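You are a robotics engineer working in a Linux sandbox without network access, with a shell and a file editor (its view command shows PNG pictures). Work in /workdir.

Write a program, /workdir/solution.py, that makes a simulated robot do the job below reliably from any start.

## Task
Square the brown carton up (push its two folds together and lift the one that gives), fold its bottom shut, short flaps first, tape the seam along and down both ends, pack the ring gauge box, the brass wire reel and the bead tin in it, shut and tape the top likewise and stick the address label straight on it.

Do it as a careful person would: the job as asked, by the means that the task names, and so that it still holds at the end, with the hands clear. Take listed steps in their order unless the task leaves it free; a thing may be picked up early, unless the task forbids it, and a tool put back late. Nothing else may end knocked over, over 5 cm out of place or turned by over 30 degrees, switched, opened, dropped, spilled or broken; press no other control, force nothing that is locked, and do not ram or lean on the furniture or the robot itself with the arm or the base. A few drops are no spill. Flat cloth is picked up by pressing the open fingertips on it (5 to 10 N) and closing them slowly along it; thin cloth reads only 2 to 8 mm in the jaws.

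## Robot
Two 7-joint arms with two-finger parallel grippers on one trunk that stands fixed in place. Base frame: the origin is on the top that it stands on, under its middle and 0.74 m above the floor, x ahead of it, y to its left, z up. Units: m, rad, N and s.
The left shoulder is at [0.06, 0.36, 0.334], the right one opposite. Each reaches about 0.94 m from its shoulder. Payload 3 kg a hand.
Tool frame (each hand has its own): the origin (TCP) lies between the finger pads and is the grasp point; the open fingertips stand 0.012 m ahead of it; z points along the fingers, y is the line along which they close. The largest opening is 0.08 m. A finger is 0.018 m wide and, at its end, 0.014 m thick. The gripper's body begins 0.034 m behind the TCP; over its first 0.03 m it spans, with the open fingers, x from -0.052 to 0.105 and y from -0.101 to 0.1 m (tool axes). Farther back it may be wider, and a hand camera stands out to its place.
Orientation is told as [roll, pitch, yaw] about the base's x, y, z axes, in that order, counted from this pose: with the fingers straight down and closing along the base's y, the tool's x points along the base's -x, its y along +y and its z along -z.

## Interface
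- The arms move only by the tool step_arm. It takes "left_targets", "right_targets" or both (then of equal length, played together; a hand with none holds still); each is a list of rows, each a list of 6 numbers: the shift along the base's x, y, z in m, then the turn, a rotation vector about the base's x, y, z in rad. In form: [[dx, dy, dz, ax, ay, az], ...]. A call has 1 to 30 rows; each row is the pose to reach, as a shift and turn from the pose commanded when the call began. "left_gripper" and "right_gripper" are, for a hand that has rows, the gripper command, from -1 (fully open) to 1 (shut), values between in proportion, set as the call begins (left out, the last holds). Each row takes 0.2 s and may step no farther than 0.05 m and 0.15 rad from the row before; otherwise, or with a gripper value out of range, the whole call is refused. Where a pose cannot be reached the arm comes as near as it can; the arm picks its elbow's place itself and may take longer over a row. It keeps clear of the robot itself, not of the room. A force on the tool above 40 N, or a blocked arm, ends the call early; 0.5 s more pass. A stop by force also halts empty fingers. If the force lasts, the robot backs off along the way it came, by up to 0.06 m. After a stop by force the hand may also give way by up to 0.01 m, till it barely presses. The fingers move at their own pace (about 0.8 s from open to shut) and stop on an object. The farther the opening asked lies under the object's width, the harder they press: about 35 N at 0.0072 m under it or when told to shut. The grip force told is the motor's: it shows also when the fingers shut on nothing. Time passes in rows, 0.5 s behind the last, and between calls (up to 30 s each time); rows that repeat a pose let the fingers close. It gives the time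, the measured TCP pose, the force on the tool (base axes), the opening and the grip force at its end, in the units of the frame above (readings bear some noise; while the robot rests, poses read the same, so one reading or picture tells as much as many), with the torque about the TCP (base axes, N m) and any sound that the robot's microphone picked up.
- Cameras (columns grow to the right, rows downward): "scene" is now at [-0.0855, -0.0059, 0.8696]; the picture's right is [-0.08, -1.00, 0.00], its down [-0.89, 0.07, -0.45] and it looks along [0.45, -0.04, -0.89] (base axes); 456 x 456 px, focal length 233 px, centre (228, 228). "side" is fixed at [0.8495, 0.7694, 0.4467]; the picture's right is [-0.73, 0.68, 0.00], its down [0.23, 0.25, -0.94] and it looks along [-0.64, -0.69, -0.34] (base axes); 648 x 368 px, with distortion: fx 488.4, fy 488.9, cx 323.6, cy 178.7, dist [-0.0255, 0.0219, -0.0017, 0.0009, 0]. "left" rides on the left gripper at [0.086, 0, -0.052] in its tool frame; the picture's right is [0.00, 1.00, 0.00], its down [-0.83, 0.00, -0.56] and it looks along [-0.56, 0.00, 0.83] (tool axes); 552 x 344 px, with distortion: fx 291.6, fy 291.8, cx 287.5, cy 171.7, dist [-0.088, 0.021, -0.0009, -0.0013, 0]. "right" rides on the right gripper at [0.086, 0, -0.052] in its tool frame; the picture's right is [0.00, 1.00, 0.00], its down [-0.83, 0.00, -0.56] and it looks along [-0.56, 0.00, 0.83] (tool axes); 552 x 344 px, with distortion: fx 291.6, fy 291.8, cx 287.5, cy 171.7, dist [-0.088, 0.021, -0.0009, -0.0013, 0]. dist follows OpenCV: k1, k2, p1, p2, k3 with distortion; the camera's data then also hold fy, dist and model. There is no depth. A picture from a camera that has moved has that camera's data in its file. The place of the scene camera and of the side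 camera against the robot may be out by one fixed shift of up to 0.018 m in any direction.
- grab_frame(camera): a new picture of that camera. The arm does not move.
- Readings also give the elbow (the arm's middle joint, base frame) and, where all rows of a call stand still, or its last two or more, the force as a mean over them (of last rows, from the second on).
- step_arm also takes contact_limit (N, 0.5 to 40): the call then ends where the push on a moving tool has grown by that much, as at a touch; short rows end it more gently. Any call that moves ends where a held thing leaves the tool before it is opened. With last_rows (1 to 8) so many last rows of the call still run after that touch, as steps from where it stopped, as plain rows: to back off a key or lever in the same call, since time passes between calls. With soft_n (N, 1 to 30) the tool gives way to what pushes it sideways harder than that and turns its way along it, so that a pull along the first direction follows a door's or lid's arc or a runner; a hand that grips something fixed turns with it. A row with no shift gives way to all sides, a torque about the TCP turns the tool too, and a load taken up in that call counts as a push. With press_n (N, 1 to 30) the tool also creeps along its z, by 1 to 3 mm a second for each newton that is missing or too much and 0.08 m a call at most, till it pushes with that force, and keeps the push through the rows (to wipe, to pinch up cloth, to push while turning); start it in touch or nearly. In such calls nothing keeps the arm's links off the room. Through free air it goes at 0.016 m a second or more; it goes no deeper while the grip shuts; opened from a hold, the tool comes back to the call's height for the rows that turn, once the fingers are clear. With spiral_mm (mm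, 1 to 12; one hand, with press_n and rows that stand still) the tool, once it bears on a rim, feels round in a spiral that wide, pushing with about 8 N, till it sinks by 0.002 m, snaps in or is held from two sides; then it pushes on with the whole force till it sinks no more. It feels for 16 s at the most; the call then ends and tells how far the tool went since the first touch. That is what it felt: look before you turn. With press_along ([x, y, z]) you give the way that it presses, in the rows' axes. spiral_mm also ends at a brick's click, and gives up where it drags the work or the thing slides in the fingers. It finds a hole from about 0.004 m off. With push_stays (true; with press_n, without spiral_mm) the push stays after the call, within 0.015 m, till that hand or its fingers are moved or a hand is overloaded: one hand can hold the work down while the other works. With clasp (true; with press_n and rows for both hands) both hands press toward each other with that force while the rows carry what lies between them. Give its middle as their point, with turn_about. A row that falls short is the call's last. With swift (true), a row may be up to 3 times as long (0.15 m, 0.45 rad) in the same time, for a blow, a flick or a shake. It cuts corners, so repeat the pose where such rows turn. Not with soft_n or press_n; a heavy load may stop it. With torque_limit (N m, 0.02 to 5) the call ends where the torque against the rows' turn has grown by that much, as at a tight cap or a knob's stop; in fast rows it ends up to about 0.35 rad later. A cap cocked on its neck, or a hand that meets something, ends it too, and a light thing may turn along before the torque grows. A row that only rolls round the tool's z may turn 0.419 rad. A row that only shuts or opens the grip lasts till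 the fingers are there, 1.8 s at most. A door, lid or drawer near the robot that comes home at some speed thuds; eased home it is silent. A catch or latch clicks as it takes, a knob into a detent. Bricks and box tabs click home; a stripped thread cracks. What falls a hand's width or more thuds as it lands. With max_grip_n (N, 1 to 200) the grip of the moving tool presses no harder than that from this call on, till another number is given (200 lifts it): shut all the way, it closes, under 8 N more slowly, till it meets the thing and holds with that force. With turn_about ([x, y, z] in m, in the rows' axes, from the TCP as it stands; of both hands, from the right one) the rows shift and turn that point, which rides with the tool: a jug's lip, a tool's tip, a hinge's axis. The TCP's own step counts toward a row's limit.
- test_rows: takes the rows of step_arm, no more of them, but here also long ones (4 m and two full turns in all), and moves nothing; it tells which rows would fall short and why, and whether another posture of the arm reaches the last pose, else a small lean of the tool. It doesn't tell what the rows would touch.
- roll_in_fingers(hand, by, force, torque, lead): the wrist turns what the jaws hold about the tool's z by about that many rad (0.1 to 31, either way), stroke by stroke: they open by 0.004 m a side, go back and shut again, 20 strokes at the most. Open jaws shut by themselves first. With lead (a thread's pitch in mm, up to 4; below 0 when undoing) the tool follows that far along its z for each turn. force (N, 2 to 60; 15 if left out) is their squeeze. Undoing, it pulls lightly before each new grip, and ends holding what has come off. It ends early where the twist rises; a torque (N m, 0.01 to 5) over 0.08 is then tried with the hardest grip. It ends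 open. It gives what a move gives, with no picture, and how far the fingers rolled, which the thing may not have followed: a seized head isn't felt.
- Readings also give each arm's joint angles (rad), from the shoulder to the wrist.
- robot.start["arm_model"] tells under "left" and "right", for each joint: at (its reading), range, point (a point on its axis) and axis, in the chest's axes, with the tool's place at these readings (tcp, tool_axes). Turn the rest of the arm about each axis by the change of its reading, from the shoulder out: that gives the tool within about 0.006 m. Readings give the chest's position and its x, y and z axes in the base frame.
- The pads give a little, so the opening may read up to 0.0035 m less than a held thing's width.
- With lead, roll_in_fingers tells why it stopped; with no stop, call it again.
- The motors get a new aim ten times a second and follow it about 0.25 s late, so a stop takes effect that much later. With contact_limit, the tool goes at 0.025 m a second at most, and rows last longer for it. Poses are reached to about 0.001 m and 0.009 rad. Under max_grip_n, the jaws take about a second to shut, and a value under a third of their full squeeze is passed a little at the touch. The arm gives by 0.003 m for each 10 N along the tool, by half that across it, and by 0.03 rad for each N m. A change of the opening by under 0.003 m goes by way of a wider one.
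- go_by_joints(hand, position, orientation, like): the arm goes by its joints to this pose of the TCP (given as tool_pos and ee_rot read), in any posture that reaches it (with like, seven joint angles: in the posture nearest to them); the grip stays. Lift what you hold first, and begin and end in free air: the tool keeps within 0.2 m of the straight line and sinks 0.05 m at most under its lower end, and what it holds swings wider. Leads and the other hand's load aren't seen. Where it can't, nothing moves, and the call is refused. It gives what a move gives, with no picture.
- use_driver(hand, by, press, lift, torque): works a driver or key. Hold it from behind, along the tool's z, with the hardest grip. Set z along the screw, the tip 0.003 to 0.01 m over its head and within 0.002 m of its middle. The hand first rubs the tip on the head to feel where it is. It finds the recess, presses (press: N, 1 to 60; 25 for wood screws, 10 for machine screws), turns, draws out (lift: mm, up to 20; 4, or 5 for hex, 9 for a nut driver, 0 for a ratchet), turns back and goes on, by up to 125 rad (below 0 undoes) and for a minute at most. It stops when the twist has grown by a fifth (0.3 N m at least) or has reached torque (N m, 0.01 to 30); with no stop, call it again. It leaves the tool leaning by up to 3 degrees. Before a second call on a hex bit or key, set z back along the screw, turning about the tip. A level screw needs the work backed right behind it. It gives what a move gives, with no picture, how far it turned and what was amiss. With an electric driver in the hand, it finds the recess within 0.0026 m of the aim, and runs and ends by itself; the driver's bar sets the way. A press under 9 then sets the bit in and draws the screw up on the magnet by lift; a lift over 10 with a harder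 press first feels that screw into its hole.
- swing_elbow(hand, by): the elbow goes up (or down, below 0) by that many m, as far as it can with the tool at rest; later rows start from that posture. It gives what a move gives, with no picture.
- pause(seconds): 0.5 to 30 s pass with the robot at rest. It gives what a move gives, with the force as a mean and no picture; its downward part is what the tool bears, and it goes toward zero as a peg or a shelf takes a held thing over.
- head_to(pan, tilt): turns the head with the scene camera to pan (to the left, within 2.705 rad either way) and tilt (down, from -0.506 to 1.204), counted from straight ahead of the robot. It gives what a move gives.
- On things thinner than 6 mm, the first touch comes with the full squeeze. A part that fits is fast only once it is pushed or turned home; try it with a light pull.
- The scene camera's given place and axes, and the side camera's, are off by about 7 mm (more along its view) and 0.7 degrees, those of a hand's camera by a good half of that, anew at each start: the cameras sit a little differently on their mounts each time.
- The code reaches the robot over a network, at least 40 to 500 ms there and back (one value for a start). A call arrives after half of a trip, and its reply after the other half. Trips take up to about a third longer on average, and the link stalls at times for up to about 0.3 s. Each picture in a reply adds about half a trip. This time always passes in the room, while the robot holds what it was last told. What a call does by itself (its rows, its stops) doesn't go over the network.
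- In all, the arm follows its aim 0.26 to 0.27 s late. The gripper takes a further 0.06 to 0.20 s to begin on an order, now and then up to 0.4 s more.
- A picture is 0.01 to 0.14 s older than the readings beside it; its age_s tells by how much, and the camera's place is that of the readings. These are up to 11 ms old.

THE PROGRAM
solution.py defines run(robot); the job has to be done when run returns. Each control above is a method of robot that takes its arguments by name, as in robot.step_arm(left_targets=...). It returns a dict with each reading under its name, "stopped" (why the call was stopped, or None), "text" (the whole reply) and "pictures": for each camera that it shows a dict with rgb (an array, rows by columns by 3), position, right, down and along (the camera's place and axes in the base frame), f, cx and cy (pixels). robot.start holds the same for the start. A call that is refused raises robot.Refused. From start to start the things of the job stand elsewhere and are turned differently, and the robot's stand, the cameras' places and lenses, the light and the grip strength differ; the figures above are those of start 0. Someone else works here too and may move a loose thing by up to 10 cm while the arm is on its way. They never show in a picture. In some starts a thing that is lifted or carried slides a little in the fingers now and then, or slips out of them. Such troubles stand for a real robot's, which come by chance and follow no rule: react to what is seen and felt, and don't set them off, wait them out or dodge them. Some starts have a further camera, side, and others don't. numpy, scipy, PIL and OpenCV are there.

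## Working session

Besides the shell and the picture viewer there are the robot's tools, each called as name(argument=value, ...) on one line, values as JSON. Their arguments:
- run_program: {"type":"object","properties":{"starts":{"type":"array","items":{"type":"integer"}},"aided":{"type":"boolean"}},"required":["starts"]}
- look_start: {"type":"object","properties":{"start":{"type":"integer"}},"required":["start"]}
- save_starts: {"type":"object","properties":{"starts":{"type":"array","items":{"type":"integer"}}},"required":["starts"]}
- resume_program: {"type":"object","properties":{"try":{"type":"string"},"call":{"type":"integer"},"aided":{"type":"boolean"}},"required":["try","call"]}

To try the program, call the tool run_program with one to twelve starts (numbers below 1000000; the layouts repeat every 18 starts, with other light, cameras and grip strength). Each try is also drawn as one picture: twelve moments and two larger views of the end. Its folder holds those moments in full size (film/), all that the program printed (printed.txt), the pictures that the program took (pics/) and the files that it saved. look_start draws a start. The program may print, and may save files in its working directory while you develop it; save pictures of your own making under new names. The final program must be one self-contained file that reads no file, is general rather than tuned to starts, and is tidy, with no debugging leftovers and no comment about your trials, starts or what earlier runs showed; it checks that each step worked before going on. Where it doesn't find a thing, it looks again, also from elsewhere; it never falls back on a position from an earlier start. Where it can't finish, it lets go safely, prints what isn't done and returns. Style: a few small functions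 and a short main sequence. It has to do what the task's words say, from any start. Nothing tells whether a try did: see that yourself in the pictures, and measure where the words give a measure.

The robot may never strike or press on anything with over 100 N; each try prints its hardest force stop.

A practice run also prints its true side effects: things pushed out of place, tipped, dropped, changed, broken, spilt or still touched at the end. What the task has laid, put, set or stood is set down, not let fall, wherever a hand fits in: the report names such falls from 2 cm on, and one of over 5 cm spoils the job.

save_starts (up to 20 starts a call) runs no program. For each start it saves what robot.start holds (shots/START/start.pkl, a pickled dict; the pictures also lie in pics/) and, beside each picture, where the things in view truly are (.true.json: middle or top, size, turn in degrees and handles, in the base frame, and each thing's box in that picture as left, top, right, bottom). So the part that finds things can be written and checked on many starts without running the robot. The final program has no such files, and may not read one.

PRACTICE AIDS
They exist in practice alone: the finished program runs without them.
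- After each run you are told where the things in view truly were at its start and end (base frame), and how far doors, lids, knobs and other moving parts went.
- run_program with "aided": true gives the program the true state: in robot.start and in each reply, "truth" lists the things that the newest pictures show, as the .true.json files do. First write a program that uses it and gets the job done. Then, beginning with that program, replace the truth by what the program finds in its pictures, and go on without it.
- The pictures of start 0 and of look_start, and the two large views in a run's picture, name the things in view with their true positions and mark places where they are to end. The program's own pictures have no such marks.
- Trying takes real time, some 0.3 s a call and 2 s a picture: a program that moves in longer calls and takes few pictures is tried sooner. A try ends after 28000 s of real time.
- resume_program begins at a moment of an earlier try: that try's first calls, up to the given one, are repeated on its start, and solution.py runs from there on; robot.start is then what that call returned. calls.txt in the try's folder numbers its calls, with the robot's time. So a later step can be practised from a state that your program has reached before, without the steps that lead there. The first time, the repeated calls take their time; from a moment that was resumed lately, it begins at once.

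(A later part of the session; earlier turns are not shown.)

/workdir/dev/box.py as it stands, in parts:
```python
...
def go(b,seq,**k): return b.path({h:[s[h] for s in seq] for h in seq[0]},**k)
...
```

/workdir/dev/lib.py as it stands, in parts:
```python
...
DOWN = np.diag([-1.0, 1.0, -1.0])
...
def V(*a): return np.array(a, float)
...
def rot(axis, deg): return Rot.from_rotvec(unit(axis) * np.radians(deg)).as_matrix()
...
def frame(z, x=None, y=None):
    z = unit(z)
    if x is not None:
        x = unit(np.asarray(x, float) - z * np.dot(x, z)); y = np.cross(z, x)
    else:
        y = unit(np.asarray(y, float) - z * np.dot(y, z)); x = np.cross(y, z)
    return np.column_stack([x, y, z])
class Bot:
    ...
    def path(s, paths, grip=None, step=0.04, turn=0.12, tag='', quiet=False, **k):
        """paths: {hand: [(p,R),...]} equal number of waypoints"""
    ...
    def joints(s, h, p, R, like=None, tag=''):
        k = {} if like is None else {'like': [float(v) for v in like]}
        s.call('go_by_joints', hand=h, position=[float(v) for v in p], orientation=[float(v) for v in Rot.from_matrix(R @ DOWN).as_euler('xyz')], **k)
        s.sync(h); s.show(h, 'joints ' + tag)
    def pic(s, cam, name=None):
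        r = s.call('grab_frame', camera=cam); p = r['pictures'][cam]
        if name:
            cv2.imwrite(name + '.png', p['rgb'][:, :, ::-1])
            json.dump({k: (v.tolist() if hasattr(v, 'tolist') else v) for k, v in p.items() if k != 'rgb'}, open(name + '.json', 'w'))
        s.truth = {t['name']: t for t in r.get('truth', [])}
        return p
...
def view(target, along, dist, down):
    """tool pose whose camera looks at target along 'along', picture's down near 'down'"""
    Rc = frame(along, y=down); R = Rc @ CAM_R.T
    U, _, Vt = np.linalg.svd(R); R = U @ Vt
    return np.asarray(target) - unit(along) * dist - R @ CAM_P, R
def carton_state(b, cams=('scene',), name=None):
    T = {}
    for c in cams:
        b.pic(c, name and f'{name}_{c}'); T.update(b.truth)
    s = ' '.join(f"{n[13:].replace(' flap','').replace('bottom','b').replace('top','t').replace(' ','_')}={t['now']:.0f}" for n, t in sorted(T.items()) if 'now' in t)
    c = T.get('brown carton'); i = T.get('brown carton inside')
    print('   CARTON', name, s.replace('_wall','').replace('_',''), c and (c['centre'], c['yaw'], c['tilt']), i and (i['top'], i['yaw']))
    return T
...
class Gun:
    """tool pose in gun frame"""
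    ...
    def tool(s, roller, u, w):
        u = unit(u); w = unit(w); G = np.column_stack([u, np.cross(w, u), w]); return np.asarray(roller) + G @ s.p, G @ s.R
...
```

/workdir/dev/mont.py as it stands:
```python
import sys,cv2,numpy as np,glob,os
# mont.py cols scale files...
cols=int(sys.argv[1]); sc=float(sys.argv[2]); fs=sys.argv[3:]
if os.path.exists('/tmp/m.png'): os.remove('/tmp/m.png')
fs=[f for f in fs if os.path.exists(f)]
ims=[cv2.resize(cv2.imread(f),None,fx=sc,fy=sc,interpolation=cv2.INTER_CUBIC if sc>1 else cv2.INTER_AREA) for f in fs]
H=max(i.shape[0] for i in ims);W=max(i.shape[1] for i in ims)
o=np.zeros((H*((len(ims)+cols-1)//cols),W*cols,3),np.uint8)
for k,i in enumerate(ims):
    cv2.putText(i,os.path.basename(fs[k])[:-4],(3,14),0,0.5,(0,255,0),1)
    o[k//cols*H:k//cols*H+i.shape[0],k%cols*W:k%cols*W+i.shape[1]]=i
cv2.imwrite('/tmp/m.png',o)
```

```bash
cd /workdir; cat > solution.py <<'E'
import sys; sys.path.insert(0,'/workdir/dev')
from box import *
def cl(p,G,s,ph,y=0.1216,i=20): return p+G@V(0,s*y,0),G@rot(Y,ph)@rot(X,-s*i)@frame(-Z,x=s*Y)
def run(robot):
    b=Bot(robot); g=Gun(0.06,15); c=V(0.301,0.138,0); G=rot(Z,-3)
    at=lambda y,z,lean: g.at(c+G@V(0,y,z),lean,G@X)
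    b.path({'right':[(b.cmd['right'][0]+V(0,0,0.03),None),(V(0.22,-0.1,0.27),DOWN),(V(0.22,-0.2,0.3),DOWN)],'left':[(None,None)]*3},quiet=True)
    t={'centre':[0.214,0.54,0.029],'yaw':-170}
    u=-rot(Z,t['yaw'])@X; Gg=np.column_stack([u,np.cross(Z,u),Z]); r0=np.array(t['centre'])+Gg@V(-0.142,0.0455,0)
    p,R=g.tool(r0,u,Z); P=V(0.5,0.45,0.38)
    b.path({'left':[at(-0.16,0.22,25),at(0.2,0.22,0),(P,rot(Z,-180)@R),(P,rot(Z,-90)@R),(P,R),(p+V(0.05,0,0.15),R),(p+0.01*Z,R)]})
    b.go('left',p-0.005*Z,step=0.002,contact_limit=4)
    b.path({'left':[(None,None)]*4},grip={'left':0.08},quiet=True)
    b.path({'left':[(p+V(0.03,0,0.1),R),(V(0.5,0.45,0.25),R)]},quiet=True)
    b.go('right',*view(c+V(0,0,0.18),V(0,0.5,-1),0.25,V(0,-1,0))); b.pic('right','tape')
    b.path({'right':[(V(0.45,-0.15,0.25),None)]},quiet=True)
    q=c+G@V(0.058,0,0.126); S=(('left',1),('right',-1))
    b.path({h:[cl(q+V(0.12,0,0.1),G,s,80,0.18)] for h,s in S},grip={'left':0.04,'right':0.04})
    b.joints('left',*cl(q+V(0.1,0,0.03),G,1,110,0.15),like=[-0.5,1.3,0.7,1.6,0.2,2.3,-0.7]); b.joints('right',*cl(q+V(0.1,0,0.03),G,-1,110,0.15),like=[0.5,1.3,0,1.2,1.1,2.5,-0.8])
    b.path({h:[cl(q+V(0.06,0,0),G,s,110,0.135),cl(q,G,s,110,0.135),cl(q,G,s,110,0.125)] for h,s in S},step=0.02)
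    b.path({h:[(None,None)]*6 for h,s in S},clasp=True,press_n=10); b.pic('side','clasp')
    y=np.linalg.norm(b.cmd['left'][0]-b.cmd['right'][0])/2; q=(b.cmd['left'][0]+b.cmd['right'][0])/2; e=V(0.33,0.11,0); I=np.eye(3); print(y,q)
    b.path({h:[cl(q+0.02*Z,G,s,110,y)]+[cl(e+V(0.03,0,0.2),I,s,a,y) for a in (100,80,60,40,20)]+[cl(e+0.145*Z,I,s,20,y)] for h,s in S},clasp=True,press_n=10,step=0.02,turn=0.08); b.pic('side','turned')
    b.path({h:[cl(e+0.136*Z,I,s,20,y)] for h,s in S},step=0.002)
    b.path({h:[cl(e+0.136*Z,I,s,20,0.14),cl(e+V(0.08,0,0.25),I,s,20,0.16)] for h,s in S},quiet=True)
    print(carton_state(b,('scene','side'),'lying'))
E
```

```text
(no output)
```

resume_program(try="024_start7", call=231, aided=true)

```text
start 7: the program ran to its end; ended at 488 s after 22 calls; force stops 1, the hardest at 46 N; side effects: none; picture: runs/025_start7/film.png
truly, at the start (base frame, m): brown carton middle [0.254, 0.135, 0.002], turned 90.0 degrees; ring gauge box middle [0.279, -0.278, 0.019], turned -148.0 degrees; brown carton inside top [0.299, 0.135, 0.079], turned 90.0 degrees; brass wire reel middle [0.27, -0.184, 0.017], turned -148.0 degrees; bead tin middle [0.197, -0.229, 0.018], turned -148.0 degrees; address label middle [0.08, -0.13, 0.075], turned 90.0 degrees; brown carton front bottom flap middle [0.343, 0.135, 0.002], turned to 0.0 degrees (shut 90.0, open 0.0); brown carton left bottom flap middle [0.339, 0.105, 0.008], turned to 0.0 degrees (shut 90.0, open 0.0); brown carton back bottom flap middle [0.343, 0.285, 0.011], turned to 0.0 degrees (shut 90.0, open 0.0); brown carton left wall middle [0.254, 0.105, 0.008], turned to 2.0 degrees (shut 90.0, open 0.0)
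truly, at the end (base frame, m): brown carton middle [0.33, 0.11, 0.155], turned 90.0 degrees; ring gauge box middle [0.285, -0.296, 0.019], turned -154.0 degrees; brown carton inside top [0.285, 0.11, 0.079], turned 90.0 degrees; brass wire reel middle [0.285, -0.201, 0.017], turned -154.0 degrees; bead tin middle [0.209, -0.239, 0.018], turned -154.0 degrees; address label middle [0.08, -0.13, 0.075], turned 90.0 degrees; brown carton right top flap middle [0.416, 0.215, 0.079], turned to 0.9 degrees (shut 90.0, open 0.0); brown carton left top flap middle [0.414, 0.002, 0.079], turned to -0.8 degrees (shut 90.0, open 0.0); brown carton front top flap middle [0.419, 0.109, 0.155], turned to 0.7 degrees (shut 90.0, open 0.0); brown carton right wall middle [0.331, 0.217, 0.079], turned to 89.7 degrees (shut 90.0, open 0.0); brown carton left wall middle [0.329, 0.003, 0.079], turned to 89.7 degrees (shut 90.0, open 0.0); brown carton front bottom flap middle [0.279, 0.11, 0.117], turned to 90.2 degrees (shut 90.0, open 0.0); brown carton back bottom flap middle [0.279, 0.111, 0.04], turned to 90.2 degrees (shut 90.0, open 0.0); brown carton back top flap middle [0.419, 0.11, 0.003], turned to 1.2 degrees (shut 90.0, open 0.0); brown carton back wall middle [0.33, 0.11, 0.002], turned to 90.3 degrees (shut 90.0, open 0.0); picking tray middle [0.266, -0.256, 0.006], turned -154.0 degrees
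truly, parts that move: brown carton front bottom flap turns from 90 (shut) to 0 (open) degrees: 0 at the start, 0 to 90.3 on the way, 90.2 at the end; brown carton left bottom flap turns from 90 (shut) to 0 (open) degrees: 0 at the start, 0 to 90 on the way, 89.9 at the end; brown carton back bottom flap turns from 90 (shut) to 0 (open) degrees: 0 at the start, 0 to 90.3 on the way, 90.2 at the end; brown carton left wall turns from 90 (shut) to 0 (open) degrees: 2 at the start, 2 to 89.7 on the way, 89.7 at the end; brown carton back wall turns from 90 (shut) to 0 (open) degrees: 90.3 at the start, 90.3 to 90.4 on the way, 90.3 at the end; brown carton right bottom flap turns from 90 (shut) to 0 (open) degrees: 90 at the start, 89.9 to 90 on the way, 89.9 at the end; brown carton right wall turns from 90 (shut) to 0 (open) degrees: 89.7 at the start, 89.6 to 89.7 on the way, 89.7 at the end; brown carton left top flap turns from 90 (shut) to 0 (open) degrees: -0.9 at the start, -0.9 to -0.8 on the way, -0.8 at the end
0.075, 0.076]}, 'brown carton right top flap': {'name': 'brown carton right top flap', 'centre': [0.416, 0.215, 0.079], 'handles': [[0.445, 0.215, 0.079]], 'moves': 'turns', 'axis': [0.0, 0.01, -1.0], 'pivot': [0.377, 0.216, 0.079], 'now': 0.9, 'shut_open': [90.0, 0.0]}, 'brown carton left top flap': {'name': 'brown carton left top flap', 'centre': [0.414, 0.002, 0.079], 'handles': [[0.444, 0.001, 0.079]], 'moves': 'turns', 'axis': [0.0, -0.01, 1.0], 'pivot': [0.376, 0.003, 0.079], 'now': -0.8, 'shut_open': [90.0, 0.0]}, 'brown carton front top flap': {'name': 'brown carton front top flap', 'centre': [0.419, 0.109, 0.155], 'handles': [[0.448, 0.109, 0.155]], 'moves': 'turns', 'axis': [0.01, 1.0, 0.0], 'pivot': [0.38, 0.109, 0.155], 'now': 0.7, 'shut_open':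 [90.0, 0.0]}, 'brown carton right wall': {'name': 'brown carton right wall', 'centre': [0.331, 0.217, 0.079], 'moves': 'turns', 'axis': [-1.0, 0.01, 0.0], 'pivot': [0.331, 0.215, 0.154], 'now': 89.7, 'shut_open': [90.0, 0.0]}, 'brown carton left wall': {'name': 'brown carton left wall', 'centre': [0.329, 0.003, 0.079], 'moves': 'turns', 'axis': [-1.0, 0.01, 0.0], 'pivot': [0.329, 0.005, 0.004], 'now': 89.7, 'shut_open': [90.0, 0.0]}, 'brown carton right bottom flap': {'name': 'brown carton right bottom flap', 'centre': [0.283, 0.179, 0.079], 'handles': [[0.283, 0.149, 0.102]], 'moves': 'turns', 'axis': [0.0, -0.01, 1.0], 'pivot': [0.284, 0.217, 0.079], 'now': 89.9, 'shut_open': [90.0, 0.0]}, 'brown carton left bottom flap': {'name': 'brown carton left bottom flap', 'centre': [0.282, 0.042, 0.079], 'handles': [[0.283, 0.071, 0.055]], 'moves': 'turns', 'axis': [0.0, 0.01, -1.0], 'pivot': [0.282, 0.003, 0.079], 'now': 89.9, 'shut_open': [90.0, 0.0]}, 'brown carton front bottom flap': {'name': 'brown carton front bottom flap', 'centre': [0.279, 0.11, 0.117], 'handles': [[0.279, 0.076, 0.088]], 'moves': 'turns', 'axis': [-0.01, -1.0, 0.0], 'pivot': [0.279, 0.11, 0.155], 'now': 90.2, 'shut_open': [90.0, 0.0]}, 'brown carton back bottom flap': {'name': 'brown carton back bottom flap', 'centre': [0.279, 0.111, 0.04], 'handles': [[0.28, 0.145, 0.07]], 'moves': 'turns', 'axis': [0.01, 1.0, 0.0], 'pivot': [0.279, 0.111, 0.002], 'now': 90.2, 'shut_open': [90.0, 0.0]}, 'brown carton back top flap': {'name': 'brown carton back top flap', 'centre': [0.419, 0.11, 0.003], 'handles': [[0.448, 0.109, 0.003]], 'moves': 'turns', 'axis': [-0.01, -1.0, 0.0], 'pivot': [0.38, 0.11, 0.002], 'now': 1.2, 'shut_open': [90.0, 0.0]}}
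```

```bash
cd /workdir; r=runs/025_start7; cut -c1-230 $r/printed.txt | head -18; python dev/mont.py 2 1 $r/tape.png $r/clasp.png $r/turned.png $r/lying_side.png; tail -4 $r/calls.txt
```

```text
[1]  R p=[0.2236 -0.0359 0.2557] r=[-0.02 -0.14 0.03] F=[-0.3 6.3 1.1] T=[-0.31 -0.03 0.2] o=0.0799 q=[0.5 -0.6 0.7 2.8 0.4 0.8 0.8] stopped in row 8 (left hand): passed its limit at 46 N 
[1]  L p=[0.2897 -0.0979 0.3178] r=[-1.04 -1.08 -2.18] F=[0.7 -6.3 -5.1] T=[-0.33 -0.1 0.11] o=0.0218 q=[0.3 0.6 0.6 1.6 0.6 2.0 -1.9] stopped in row 8 (left hand): passed its limit at 46 N 
[4]  L p=[0.2699 0.5713 0.0392] r=[-0.0 0.26 0.17] F=[0.0 -0.1 -5.1] T=[0.15 -0.34 -0.03] o=0.022 q=[-1.3 0.2 0.5 2.8 -0.6 0.4 -0.1]  
[5]  L p=[0.2696 0.572 0.0265] r=[-0.0 0.26 0.17] F=[0.3 -0.1 -3.7] T=[0.17 -0.37 -0.02] o=0.022 q=[-1.3 0.3 0.4 2.8 -0.7 0.4 0.0] stopped in row 8 (left hand): changed by as much as was asked 
[8]  R p=[0.3015 0.0286 0.3024] r=[-0.02 1.07 -1.6] F=[0.5 -0.1 -0.4] T=[-0.01 -0.02 -0.01] o=0.0799 q=[0.6 -0.4 0.3 2.7 1.9 0.7 1.0]  
[11]  L p=[0.4873 0.3142 0.226] r=[-1.41 -0.06 -1.28] F=[-0.1 -0.8 0.1] T=[0.01 -0.04 -0.01] o=0.0398 q=[-0.8 0.9 0.9 1.6 0.0 2.1 -0.9]  
[11]  R p=[0.4702 -0.0458 0.2258] r=[1.42 -0.05 1.18] F=[-0.4 -0.2 -0.1] T=[-0.03 0.0 -0.01] o=0.04 q=[0.2 0.7 0.1 1.6 0.8 2.0 -1.0]  
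[12] joints  L p=[0.4672 0.2849 0.1561] r=[-1.9 0.12 -1.29] F=[-0.4 -0.7 -0.6] T=[-0.02 -0.01 0.0] o=0.0398 q=[-0.6 1.2 0.7 1.5 0.3 2.3 -0.7]  
[13] joints  R p=[0.451 -0.0143 0.1562] r=[1.9 0.12 1.18] F=[0.2 0.0 -0.7] T=[0.02 0.0 0.02] o=0.04 q=[0.5 1.1 -0.2 1.4 1.2 2.4 -0.9]  
[14]  L p=[0.3649 0.2596 0.1261] r=[-1.9 0.12 -1.29] F=[-0.5 0.0 -0.8] T=[-0.03 0.01 -0.01] o=0.0398 q=[-0.7 1.1 0.7 1.9 0.2 2.1 -0.8]  
[14]  R p=[0.3519 0.0092 0.1257] r=[1.9 0.12 1.19] F=[-0.2 -0.5 -0.1] T=[0.01 0.0 0.04] o=0.04 q=[0.6 1.0 -0.2 1.7 1.2 2.3 -1.1]  
[15]  L p=[0.3644 0.2554 0.1259] r=[-1.9 0.12 -1.3] F=[1.0 10.5 1.5] T=[-0.07 0.0 -0.07] o=0.0398 q=[-0.7 1.1 0.7 1.9 0.2 2.1 -0.8]  
[15]  R p=[0.3528 0.0139 0.1254] r=[1.9 0.12 1.2] F=[-0.7 -10.4 1.9] T=[0.07 0.0 0.05] o=0.04 q=[0.6 1.0 -0.2 1.7 1.2 2.2 -1.1]  
0.12088947431435047 [0.3586 0.1347 0.1257]
[17]  L p=[0.3297 0.2312 0.1448] r=[-0.37 -0.33 -1.45] F=[0.4 10.9 -1.2] T=[0.06 0.01 -0.05] o=0.0398 q=[-0.8 -0.4 1.1 2.8 0.9 1.1 -2.0]  
[17]  R p=[0.3299 -0.0108 0.1449] r=[0.38 -0.33 1.44] F=[0.0 -10.3 0.2] T=[-0.09 0.03 0.03] o=0.04 q=[1.0 0.1 -0.2 2.5 0.9 0.7 -1.4]  
[19]  L p=[0.3312 0.2305 0.1368] r=[-0.37 -0.33 -1.45] F=[-0.4 11.9 2.6] T=[0.03 0.02 -0.06] o=0.0397 q=[-0.8 -0.4 1.1 2.8 0.9 1.0 -2.0]  
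[19]  R p=[0.3305 -0.0113 0.136] r=[0.36 -0.32 1.45] F=[0.9 -11.2 1.5] T=[-0.13 0.02 -0.07] o=0.04 q=[1.0 0.1 -0.2 2.5 0.9 0.7 -1.4]  
250 484.7 s step_arm
251 486.5 s step_arm
252 486.9 s grab_frame
253 487.4 s grab_frame
```

View /tmp/m.png

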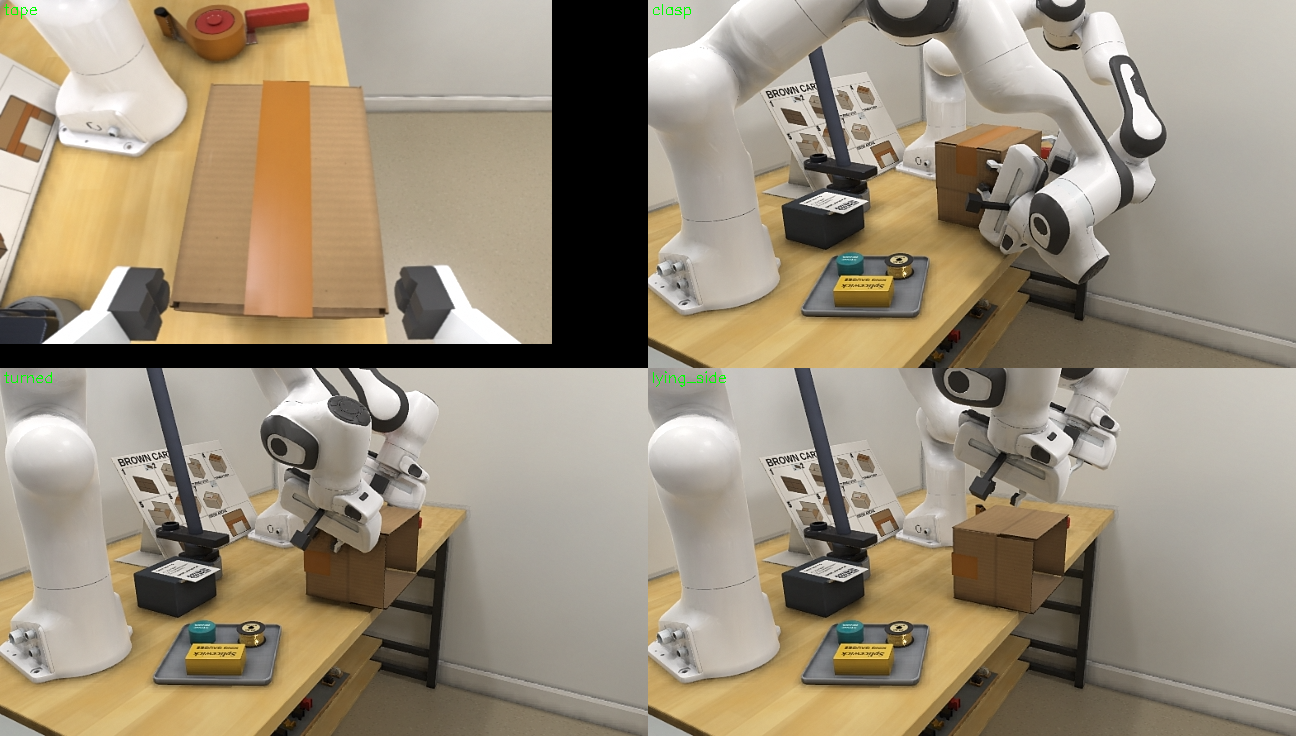

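```bash
cd /workdir
cat > solution.py <<'E'
import sys; sys.path.insert(0,'/workdir/dev')
from box import *
def run(robot):
    b=Bot(robot); L=lambda a: rot(Y,a)@DOWN
    b.path({'left':[(V(0.45,0.45,0.3),None),(V(0.45,0.45,0.3),L(20))],'right':[(V(0.5,-0.1,0.25),None),(V(0.5,-0.1,0.25),L(40))]},quiet=True)
    p=V(0.436,0.002,0.079)
    b.path({'right':[(p+V(0.06,0,0.01),L(100)),(p,L(100))]},grip={'right':0.04})
    b.path({'right':[(None,None)]*4},grip={'right':0})
    e=V(0.25,0.003,0.159)
    b.path({'right':[(p+V(0.01,0,0.05),L(100)),(V(0.42,0,0.22),L(55)),(e+V(0.05,0,0.06),L(10)),(e+0.02*Z,L(10))]},turn=0.08); carton_state(b,('side',),'hang')
    b.go('right',e-0.005*Z,step=0.002,contact_limit=3)
    b.path({'right':[(None,None)]*4},grip={'right':0.03},quiet=True)
    b.path({'right':[(e+V(0.01,0,0.06),None),(V(0.45,-0.45,0.3),None)]},quiet=True)
    T=carton_state(b,('scene','side'),'up'); c=V(*T['brown carton inside']['top']); c[2]=0
    print([(n,t['size'],t['yaw']) for n,t in T.items() if 'carton' not in n])
    for it,z in ((V(0.285,-0.201,0.024),0.15),):
        b.path({'left':[(V(0.4,0.0,0.28),L(15)),(it+V(0.02,0,0.1),L(15)),(it,L(15))]},grip={'left':0.075})
        b.path({'left':[(None,None)]*4},grip={'left':0},max_grip_n=15)
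        b.path({'left':[(it+V(0.02,0,0.22),None),(c+V(0,0,0.24),None),(c+V(0,0,z),None)]}); b.pic('side','in'); b.pic('left','in_left')
        b.path({'left':[(None,None)]*4},grip={'left':0.07})
        b.go('left',c+V(0.03,0,0.25)); b.pic('left','after')
E
```

```text
(no output)
```

resume_program(try="025_start7", call=251, aided=true)

```text
start 7: the program ran to its end; ended at 534 s after 19 calls; force stops 2, the hardest at 49 N; side effects: kit reel was dropped, not set down; brass wire reel was let fall 13 cm into its place; picture: runs/026_start7/film.png
truly, at the start (base frame, m): brown carton middle [0.254, 0.135, 0.002], turned 90.0 degrees; ring gauge box middle [0.279, -0.278, 0.019], turned -148.0 degrees; brown carton inside top [0.299, 0.135, 0.079], turned 90.0 degrees; brass wire reel middle [0.27, -0.184, 0.017], turned -148.0 degrees; bead tin middle [0.197, -0.229, 0.018], turned -148.0 degrees; address label middle [0.08, -0.13, 0.075], turned 90.0 degrees; brown carton front bottom flap middle [0.343, 0.135, 0.002], turned to 0.0 degrees (shut 90.0, open 0.0); brown carton left bottom flap middle [0.339, 0.105, 0.008], turned to 0.0 degrees (shut 90.0, open 0.0); brown carton back bottom flap middle [0.343, 0.285, 0.011], turned to 0.0 degrees (shut 90.0, open 0.0); brown carton left wall middle [0.254, 0.105, 0.008], turned to 2.0 degrees (shut 90.0, open 0.0)
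truly, at the end (base frame, m): brown carton middle [0.136, 0.108, 0.052], turned 89.0 degrees; ring gauge box middle [0.285, -0.296, 0.019], turned -154.0 degrees; brown carton inside top [0.212, 0.107, 0.008], turned 89.0 degrees; brass wire reel middle [0.211, 0.108, 0.017], turned -153.0 degrees; bead tin middle [0.209, -0.239, 0.018], turned -154.0 degrees; address label middle [0.08, -0.13, 0.075], turned 90.0 degrees; brown carton back top flap middle [0.289, 0.106, 0.141], turned to 1.0 degrees (shut 90.0, open 0.0); brown carton front top flap middle [0.136, 0.108, 0.141], turned to 0.1 degrees (shut 90.0, open 0.0); brown carton right top flap middle [0.215, 0.213, 0.137], turned to 0.9 degrees (shut 90.0, open 0.0); brown carton left top flap middle [0.211, -0.001, 0.137], turned to -1.5 degrees (shut 90.0, open 0.0); brown carton back wall middle [0.289, 0.106, 0.052], turned to 90.3 degrees (shut 90.0, open 0.0); brown carton right wall middle [0.215, 0.214, 0.052], turned to 89.7 degrees (shut 90.0, open 0.0); brown carton left wall middle [0.211, 0.0, 0.052], turned to 89.7 degrees (shut 90.0, open 0.0); brown carton back bottom flap middle [0.251, 0.107, 0.002], turned to 90.1 degrees (shut 90.0, open 0.0); brown carton right bottom flap middle [0.214, 0.176, 0.006], turned to 89.9 degrees (shut 90.0, open 0.0); brown carton left bottom flap middle [0.211, 0.038, 0.006], turned to 89.9 degrees (shut 90.0, open 0.0)
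truly, parts that move: brown carton front bottom flap turns from 90 (shut) to 0 (open) degrees: 0 at the start, 0 to 90.3 on the way, 90.2 at the end; brown carton left bottom flap turns from 90 (shut) to 0 (open) degrees: 0 at the start, 0 to 90 on the way, 89.9 at the end; brown carton back bottom flap turns from 90 (shut) to 0 (open) degrees: 0 at the start, 0 to 90.3 on the way, 90.1 at the end; brown carton left wall turns from 90 (shut) to 0 (open) degrees: 2 at the start, 2 to 89.7 on the way, 89.7 at the end; brown carton back wall turns from 90 (shut) to 0 (open) degrees: 90.3 at the start, 90.3 to 90.4 on the way, 90.3 at the end; brown carton right wall turns from 90 (shut) to 0 (open) degrees: 89.7 at the start, 89.7 to 89.7 on the way, 89.7 at the end; brown carton back top flap turns from 90 (shut) to 0 (open) degrees: 4.8 at the start, 1 to 4.8 on the way, 1 at the end; brown carton left top flap turns from 90 (shut) to 0 (open) degrees: -0.8 at the start, -1.5 to 0 on the way, -1.5 at the end
[2]  R p=[0.4964 -0.0151 0.1156] r=[0.09 1.57 0.09] F=[0.9 -0.5 -0.7] T=[0.0 -0.03 -0.01] o=0.0402 q=[0.4 1.5 0.2 0.5 0.7 2.5 0.8]  right hand out of reach, approached as far as the arm can: row 8 (row 8: the arm is stretched; short by 0.011 m and 0.052 rad)
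[3]  R p=[0.4963 -0.0149 0.1156] r=[0.32 1.57 0.32] F=[-0.1 -0.9 -0.3] T=[-0.01 0.02 0.0] o=0.0001 q=[0.4 1.5 0.2 0.5 0.7 2.5 0.8]  
[4]  R p=[0.3081 0.0075 0.2378] r=[0.02 0.2 0.0] F=[0.3 -1.2 -0.2] T=[0.03 0.01 0.0] o=0.0009 q=[0.9 -0.1 0.1 2.5 0.2 0.9 0.8] stopped in row 24 (right hand): passed its limit at 49 N 
   CARTON hang backb=90 backt=1 back=90 frontb=90 frontt=0 leftt=0 left=90 rightt=1 right=90 None None
[7]  R p=[0.2747 0.0048 0.1889] r=[0.02 0.2 0.0] F=[0.3 0.0 0.2] T=[-0.01 -0.02 -0.01] o=0.0 q=[0.9 -0.1 0.1 2.6 0.3 0.8 0.8] stopped in row 2 (right hand): changed by as much as was asked 
   CARTON up backt=1 rightt=1 right=90 ([0.136, 0.108, 0.052], 89.0, 90) ([0.212, 0.107, 0.008], 89.0)
[('ring gauge box', [0.085, 0.045, 0.03], -154.0), ('brass wire reel', [0.05, 0.05, 0.026], -154.0), ('bead tin', [0.047, 0.047, 0.028], -154.0), ('address label', [0.076, 0.114, 0.0], 90.0), ('red tape gun', [0.307, 0.125, 0.058], -170.0), ('picking tray', [0.18, 0.18, 0.012], -154.0)]
[12]  L p=[0.285 -0.2005 0.0248] r=[0.0 0.26 0.0] F=[0.6 -0.9 0.7] T=[0.03 -0.02 -0.01] o=0.0744 q=[-1.3 -1.0 2.3 1.8 1.1 1.1 0.5]  
[13]  L p=[0.2859 -0.2001 0.0245] r=[0.0 0.26 0.0] F=[0.0 -0.1 -0.3] T=[-0.01 0.01 -0.02] o=0.049 q=[-1.3 -1.0 2.3 1.8 1.1 1.1 0.5]  
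[14]  L p=[0.2116 0.1079 0.1497] r=[0.0 0.26 0.0] F=[-0.1 -0.8 -0.6] T=[0.01 -0.04 -0.01] o=0.049 q=[-0.0 -0.6 1.1 2.9 0.9 1.0 0.3]  
[17]  L p=[0.2119 0.1078 0.15] r=[0.0 0.26 0.0] F=[0.0 0.6 0.5] T=[0.05 0.01 -0.01] o=0.0702 q=[-0.0 -0.6 1.1 2.9 0.9 1.0 0.3]  heard: thud
[18]  L p=[0.2427 0.1076 0.2506] r=[0.0 0.26 0.0] F=[0.0 0.2 -0.1] T=[0.02 -0.01 -0.02] o=0.0702 q=[0.0 -0.8 0.8 2.7 0.7 1.3 0.3]
```

```bash
cd /workdir; export PYTHONPATH=$PYTHONPATH:/workdir/dev
cat > dev/fit.py <<'E'
from lib import *
import itertools
def edges(vs):
    vs=np.array(vs,float); return np.array([a+(b-a)*t for a,b in itertools.combinations(vs,2) for t in (0,.25,.5,.75,1)])
def boxp(x,y,b): return edges([(i,j,-k) for i in x for j in y for k in b])
P=[edges([(sx*x,sy*y,-b) for sx in(1,-1) for sy in (1,-1) for x,y,b in ((.018,.095,.034),(.02,.102,.042),(.022,.1,.07),(.025,.088,.095))]),
   boxp((-.052,-.02),(-.02,.02),(.046,.083)),
   edges([(x,s*.014,-b) for s in(1,-1) for x,b in ((.0964,.044),(.0746,.059),(.111,.066),(.0896,.081))]),
   boxp((.02,.09),(-.025,.025),(.095,.15)),
   np.array([(.045*np.cos(a),.045*np.sin(a),-b) for a in np.arange(0,6.28,.3) for b in np.arange(.1,.25,.015)])]
P=np.unique(np.round(np.vstack(P),4),axis=0)
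def clear(p,R,fl,pts=P):
    """min clearance; fl = outward splay of (+x,-x,+y,-y) flaps"""
    W=p+pts@R.T; best=W[:,2].min()-0.008
    for (ax,s,h,rim),a in zip(((0,1,.075,.105),(0,-1,.075,.105),(1,1,.105,.101),(1,-1,.105,.101)),np.radians(fl)):
        u=s*W[:,ax]-h; v=W[:,2]-rim; t=u*np.sin(a)+v*np.cos(a); n=v*np.sin(a)-u*np.cos(a)
        d=np.where((v<0)&(t<0)|((v<0)&(u<0)),-u,np.where(t<0,np.hypot(u,v),np.where(t<0.075,n,np.hypot(t-.075,np.minimum(n,0)*0+n))))
        best=min(best,d.min())
    return best
def ori(pitch,roll,yaw=0): return rot(Z,yaw)@rot(X,roll)@rot(Y,-pitch)@frame(-Z,x=X)
if __name__=='__main__':
  for fl in ((75,8,0,0),(60,8,0,0),(60,25,0,0),(45,25,0,0)):
    print(fl)
    for x,y in ((0,0),(.045,0),(0.0,.02),(0.0,.03),(.02,.03),(.045,.02),(.045,.03),(.02,.04)):
        res=[]
        for pi in range(0,36,5):
          for ro in range(0,41,5):
            for ya in (-15,0,15):
                R=ori(pi,ro,ya); lo,hi=0.03,0.1
                if clear(V(x,y,hi),R,fl)<0.003 and clear(V(x,y,0.07),R,fl)<0.003: continue
                zs=[z for z in np.arange(0.035,0.085,0.004) if clear(V(x,y,z),R,fl)>=0.003]
                if zs: res.append((round(zs[0],3),ro,pi,ya))
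        print('  ',x,y,sorted(res)[:3])
E
time python dev/fit.py | sed 's/np.float64//g'
```

```text
(75, 8, 0, 0)
   0 0 [((0.043), 0, 15, 0), ((0.055), 0, 10, 0), ((0.071), 0, 0, 0)]
   0.045 0 [((0.039), 0, 25, 0), ((0.043), 0, 30, 0), ((0.047), 0, 20, 0)]
   0.0 0.02 [((0.055), 20, 15, 15), ((0.059), 20, 20, 15), ((0.059), 25, 15, 0)]
   0.0 0.03 [((0.051), 25, 20, 15), ((0.063), 30, 15, 0), ((0.063), 30, 15, 15)]
   0.02 0.03 [((0.051), 25, 25, 15), ((0.055), 25, 20, 15), ((0.063), 30, 20, 15)]
   0.045 0.02 [((0.043), 20, 30, 15), ((0.055), 25, 25, 0), ((0.059), 15, 35, 15)]
   0.045 0.03 [((0.051), 25, 30, 15), ((0.063), 25, 35, 15), ((0.067), 35, 20, -15)]
   0.02 0.04 [((0.067), 35, 20, 15), ((0.071), 35, 15, 15), ((0.075), 35, 25, 15)]
(60, 8, 0, 0)
   0 0 [((0.047), 0, 15, 0), ((0.059), 0, 10, 0), ((0.079), 0, 0, 0)]
   0.045 0 [((0.043), 0, 30, 0), ((0.051), 0, 25, 0), ((0.063), 0, 20, 0)]
   0.0 0.02 [((0.059), 20, 15, 15), ((0.059), 20, 20, 15), ((0.059), 25, 15, 0)]
   0.0 0.03 [((0.055), 25, 20, 15), ((0.063), 30, 15, 0), ((0.063), 30, 20, 15)]
   0.02 0.03 [((0.055), 25, 25, 15), ((0.067), 25, 20, 15), ((0.067), 30, 25, 15)]
   0.045 0.02 [((0.059), 15, 35, 15), ((0.059), 20, 30, 15), ((0.063), 20, 35, 15)]
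   0.045 0.03 [((0.063), 25, 30, 15), ((0.063), 25, 35, 15), ((0.075), 30, 30, 15)]
   0.02 0.04 [((0.075), 35, 20, 15), ((0.075), 35, 25, 15), ((0.075), 40, 20, 0)]
(60, 25, 0, 0)
   0 0 [((0.047), 0, 15, 0), ((0.059), 0, 10, 0), ((0.059), 0, 20, 0)]
   0.045 0 [((0.039), 0, 35, 0), ((0.043), 0, 30, 0), ((0.051), 0, 25, 0)]
   0.0 0.02 [((0.051), 20, 20, 15), ((0.059), 20, 15, 15), ((0.059), 25, 15, 0)]
   0.0 0.03 [((0.055), 25, 20, 15), ((0.063), 30, 15, 0), ((0.063), 30, 20, 15)]
   0.02 0.03 [((0.047), 25, 30, 15), ((0.055), 25, 25, 15), ((0.059), 35, 20, -15)]
   0.045 0.02 [((0.043), 15, 35, 15), ((0.047), 20, 35, 15), ((0.055), 25, 30, 0)]
   0.045 0.03 [((0.055), 25, 35, 15), ((0.063), 25, 30, 15), ((0.067), 35, 30, 0)]
   0.02 0.04 [((0.075), 35, 20, 15), ((0.075), 35, 25, 15), ((0.075), 40, 15, -15)]
(45, 25, 0, 0)
   0 0 [((0.051), 0, 15, 0), ((0.059), 0, 20, 0), ((0.063), 0, 10, 0)]
   0.045 0 [((0.043), 0, 35, 0), ((0.055), 0, 30, 0), ((0.071), 0, 25, 0)]
   0.0 0.02 [((0.055), 20, 20, 15), ((0.063), 25, 10, -15), ((0.063), 25, 15, 0)]
   0.0 0.03 [((0.059), 25, 20, 15), ((0.063), 30, 20, 15), ((0.067), 25, 25, 15)]
   0.02 0.03 [((0.055), 25, 30, 15), ((0.063), 25, 35, 15), ((0.063), 35, 20, -15)]
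   0.045 0.02 [((0.059), 15, 35, 15), ((0.063), 20, 35, 15), ((0.071), 25, 30, 0)]
   0.045 0.03 [((0.071), 25, 35, 15), ((0.071), 35, 35, 0), ((0.075), 30, 35, 15)]
   0.02 0.04 [((0.075), 40, 25, 0), ((0.079), 35, 25, 15), ((0.079), 35, 30, 15)]
real	0m4.992s
user	0m5.048s
sys	0m0.056s
```

```bash
cd /workdir; export PYTHONPATH=$PYTHONPATH:/workdir/dev; cat > /tmp/a.py <<'E'
from fit import *
from scipy.optimize import minimize
for fl in ((65,5,0,0),(65,5,25,25),(65,25,25,25)):
  for z in (0.055,0.066):
    print(fl,z); 
    for y in (0,.015,.03,.045):
        row=[]
        for x in (-.005,.01,.025,.045):
            best=max((( -minimize(lambda a:-clear(V(x,y,z),ori(*np.clip(a,[0,-30,-25],[32,30,25])),fl),a0,method='Nelder-Mead',options=dict(xatol=.5,fatol=1e-4,initial_simplex=np.vstack([a0,a0+6*np.eye(3)]))).fun,i) for i,a0 in enumerate(A)) if (A:=[V(15,y*800,0),V(25,y*700,12),V(20,y*500,-10)]) else 0)
            r=minimize(lambda a:-clear(V(x,y,z),ori(*np.clip(a,[0,-30,-25],[32,30,25])),fl),A[best[1]],method='Nelder-Mead',options=dict(xatol=.5,fatol=1e-4,initial_simplex=np.vstack([A[best[1]],A[best[1]]+6*np.eye(3)])))
            row.append('%5.1f (%2d %3d %3d)'%(best[0]*1e3,*np.clip(r.x,[0,-30,-25],[32,30,25])))
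        print('  y=%.3f'%y,*row)
E
sed -i 's/best=max(.*$/A=[V(15,y*800,0),V(25,y*700,12),V(20,y*500,-10)]; best=max((-minimize(lambda a:-clear(V(x,y,z),ori(*np.clip(a,[0,-30,-25],[32,30,25])),fl),a0,method="Nelder-Mead",options=dict(xatol=.5,fatol=1e-4,initial_simplex=np.vstack([a0,a0+6*np.eye(3)]))).fun,i) for i,a0 in enumerate(A))/' /tmp/a.py; time python /tmp/a.py
```

```text
(65, 5, 0, 0) 0.055
  y=0.000   3.0 (10   0   0)   4.2 (11  -5  24)   5.0 (20 -10  25)   4.8 (25 -15  25)
  y=0.015   3.8 (12  12  25)   4.2 (17  15   4)   4.2 (22  15   6)   4.1 (29  14   7)
  y=0.030   5.7 (18  24  25)   7.3 (25  23  25)   7.0 (28  23  23)   5.5 (32  24  14)
  y=0.045   0.7 (24  30  25)   1.3 (26  30  25)   1.5 (31  30  22)  -0.4 (32  30  17)
(65, 5, 0, 0) 0.066
  y=0.000   4.1 ( 3  -1  25)   4.4 (12  -6  25)   5.1 (21 -10  25)   5.3 (24 -12  25)
  y=0.015   4.3 ( 6  14  25)   4.2 (17  15   4)   4.2 (17  15   4)   8.8 (19  28 -25)
  y=0.030   8.0 (15  26  24)   9.7 (20  29  11)   8.9 (24  28  15)   8.2 (29  28  12)
  y=0.045   0.9 (25  30  25)   2.5 (30  30  25)   2.7 (30  30  25)  -0.2 (32  30  18)
(65, 5, 25, 25) 0.055
  y=0.000   3.0 (10   0   0)   4.4 (11  -5  25)   5.2 (20  -9  25)   5.5 (26 -13  25)
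  y=0.015   5.6 (11   9  21)   6.1 (15   7  25)   5.6 (18  18 -13)   6.0 (23  20 -16)
  y=0.030   6.1 (15  18  24)  10.8 (23  19  23)  10.7 (26  18  21)   5.9 (30  22  10)
  y=0.045   5.5 (19  26  25)   9.2 (25  25  25)   8.5 (30  25  23)   3.0 (32  26  16)
(65, 5, 25, 25) 0.066
  y=0.000   5.7 ( 3  -1  25)   6.6 ( 7  -2  25)   6.6 (22  -7  25)   7.3 (28 -10  25)
  y=0.015   9.2 ( 8   9  23)   9.6 (11   8  25)   8.4 (15  12   1)  13.3 (20  20 -25)
  y=0.030  10.9 (12  18  23)  13.6 (18  21  12)  14.0 (23  22  11)  13.2 (29  24  10)
  y=0.045  10.7 (16  25  25)  15.5 (24  26  25)  13.7 (27  28  19)   9.6 (31  30  12)
(65, 25, 25, 25) 0.055
  y=0.000   3.0 (15   0   0)   4.5 (13  -6  25)   5.5 (23 -10  25)   7.0 (32 -15  25)
  y=0.015   6.0 (12  12   4)   5.9 (17  13   4)   8.5 (19  22 -20)  12.2 (26  25 -25)
  y=0.030   7.0 (15  17  25)  11.5 (24  19  21)  11.3 (29  22  17)   7.8 (32  22  13)
  y=0.045   6.4 (19  24  25)  10.6 (27  26  25)   9.7 (32  27  23)   2.1 (32  30   9)
(65, 25, 25, 25) 0.066
  y=0.000   6.2 ( 4  -1  24)   6.5 ( 7  -2  25)   7.0 (25  -9  25)   7.9 (32 -12  25)
  y=0.015   9.9 ( 8   9  25)   9.5 (11   7  25)   8.4 (15  12   1)  15.0 (26  24 -25)
  y=0.030  11.2 (13  21  25)  14.6 (20  24   8)  14.2 (26  23  10)  13.7 (29  30  -4)
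  y=0.045  10.2 (18  30  25)  16.7 (25  27  25)  15.7 (31  30  20)   9.6 (31  30  12)
real	0m7.732s
user	0m7.533s
sys	0m0.089s
```

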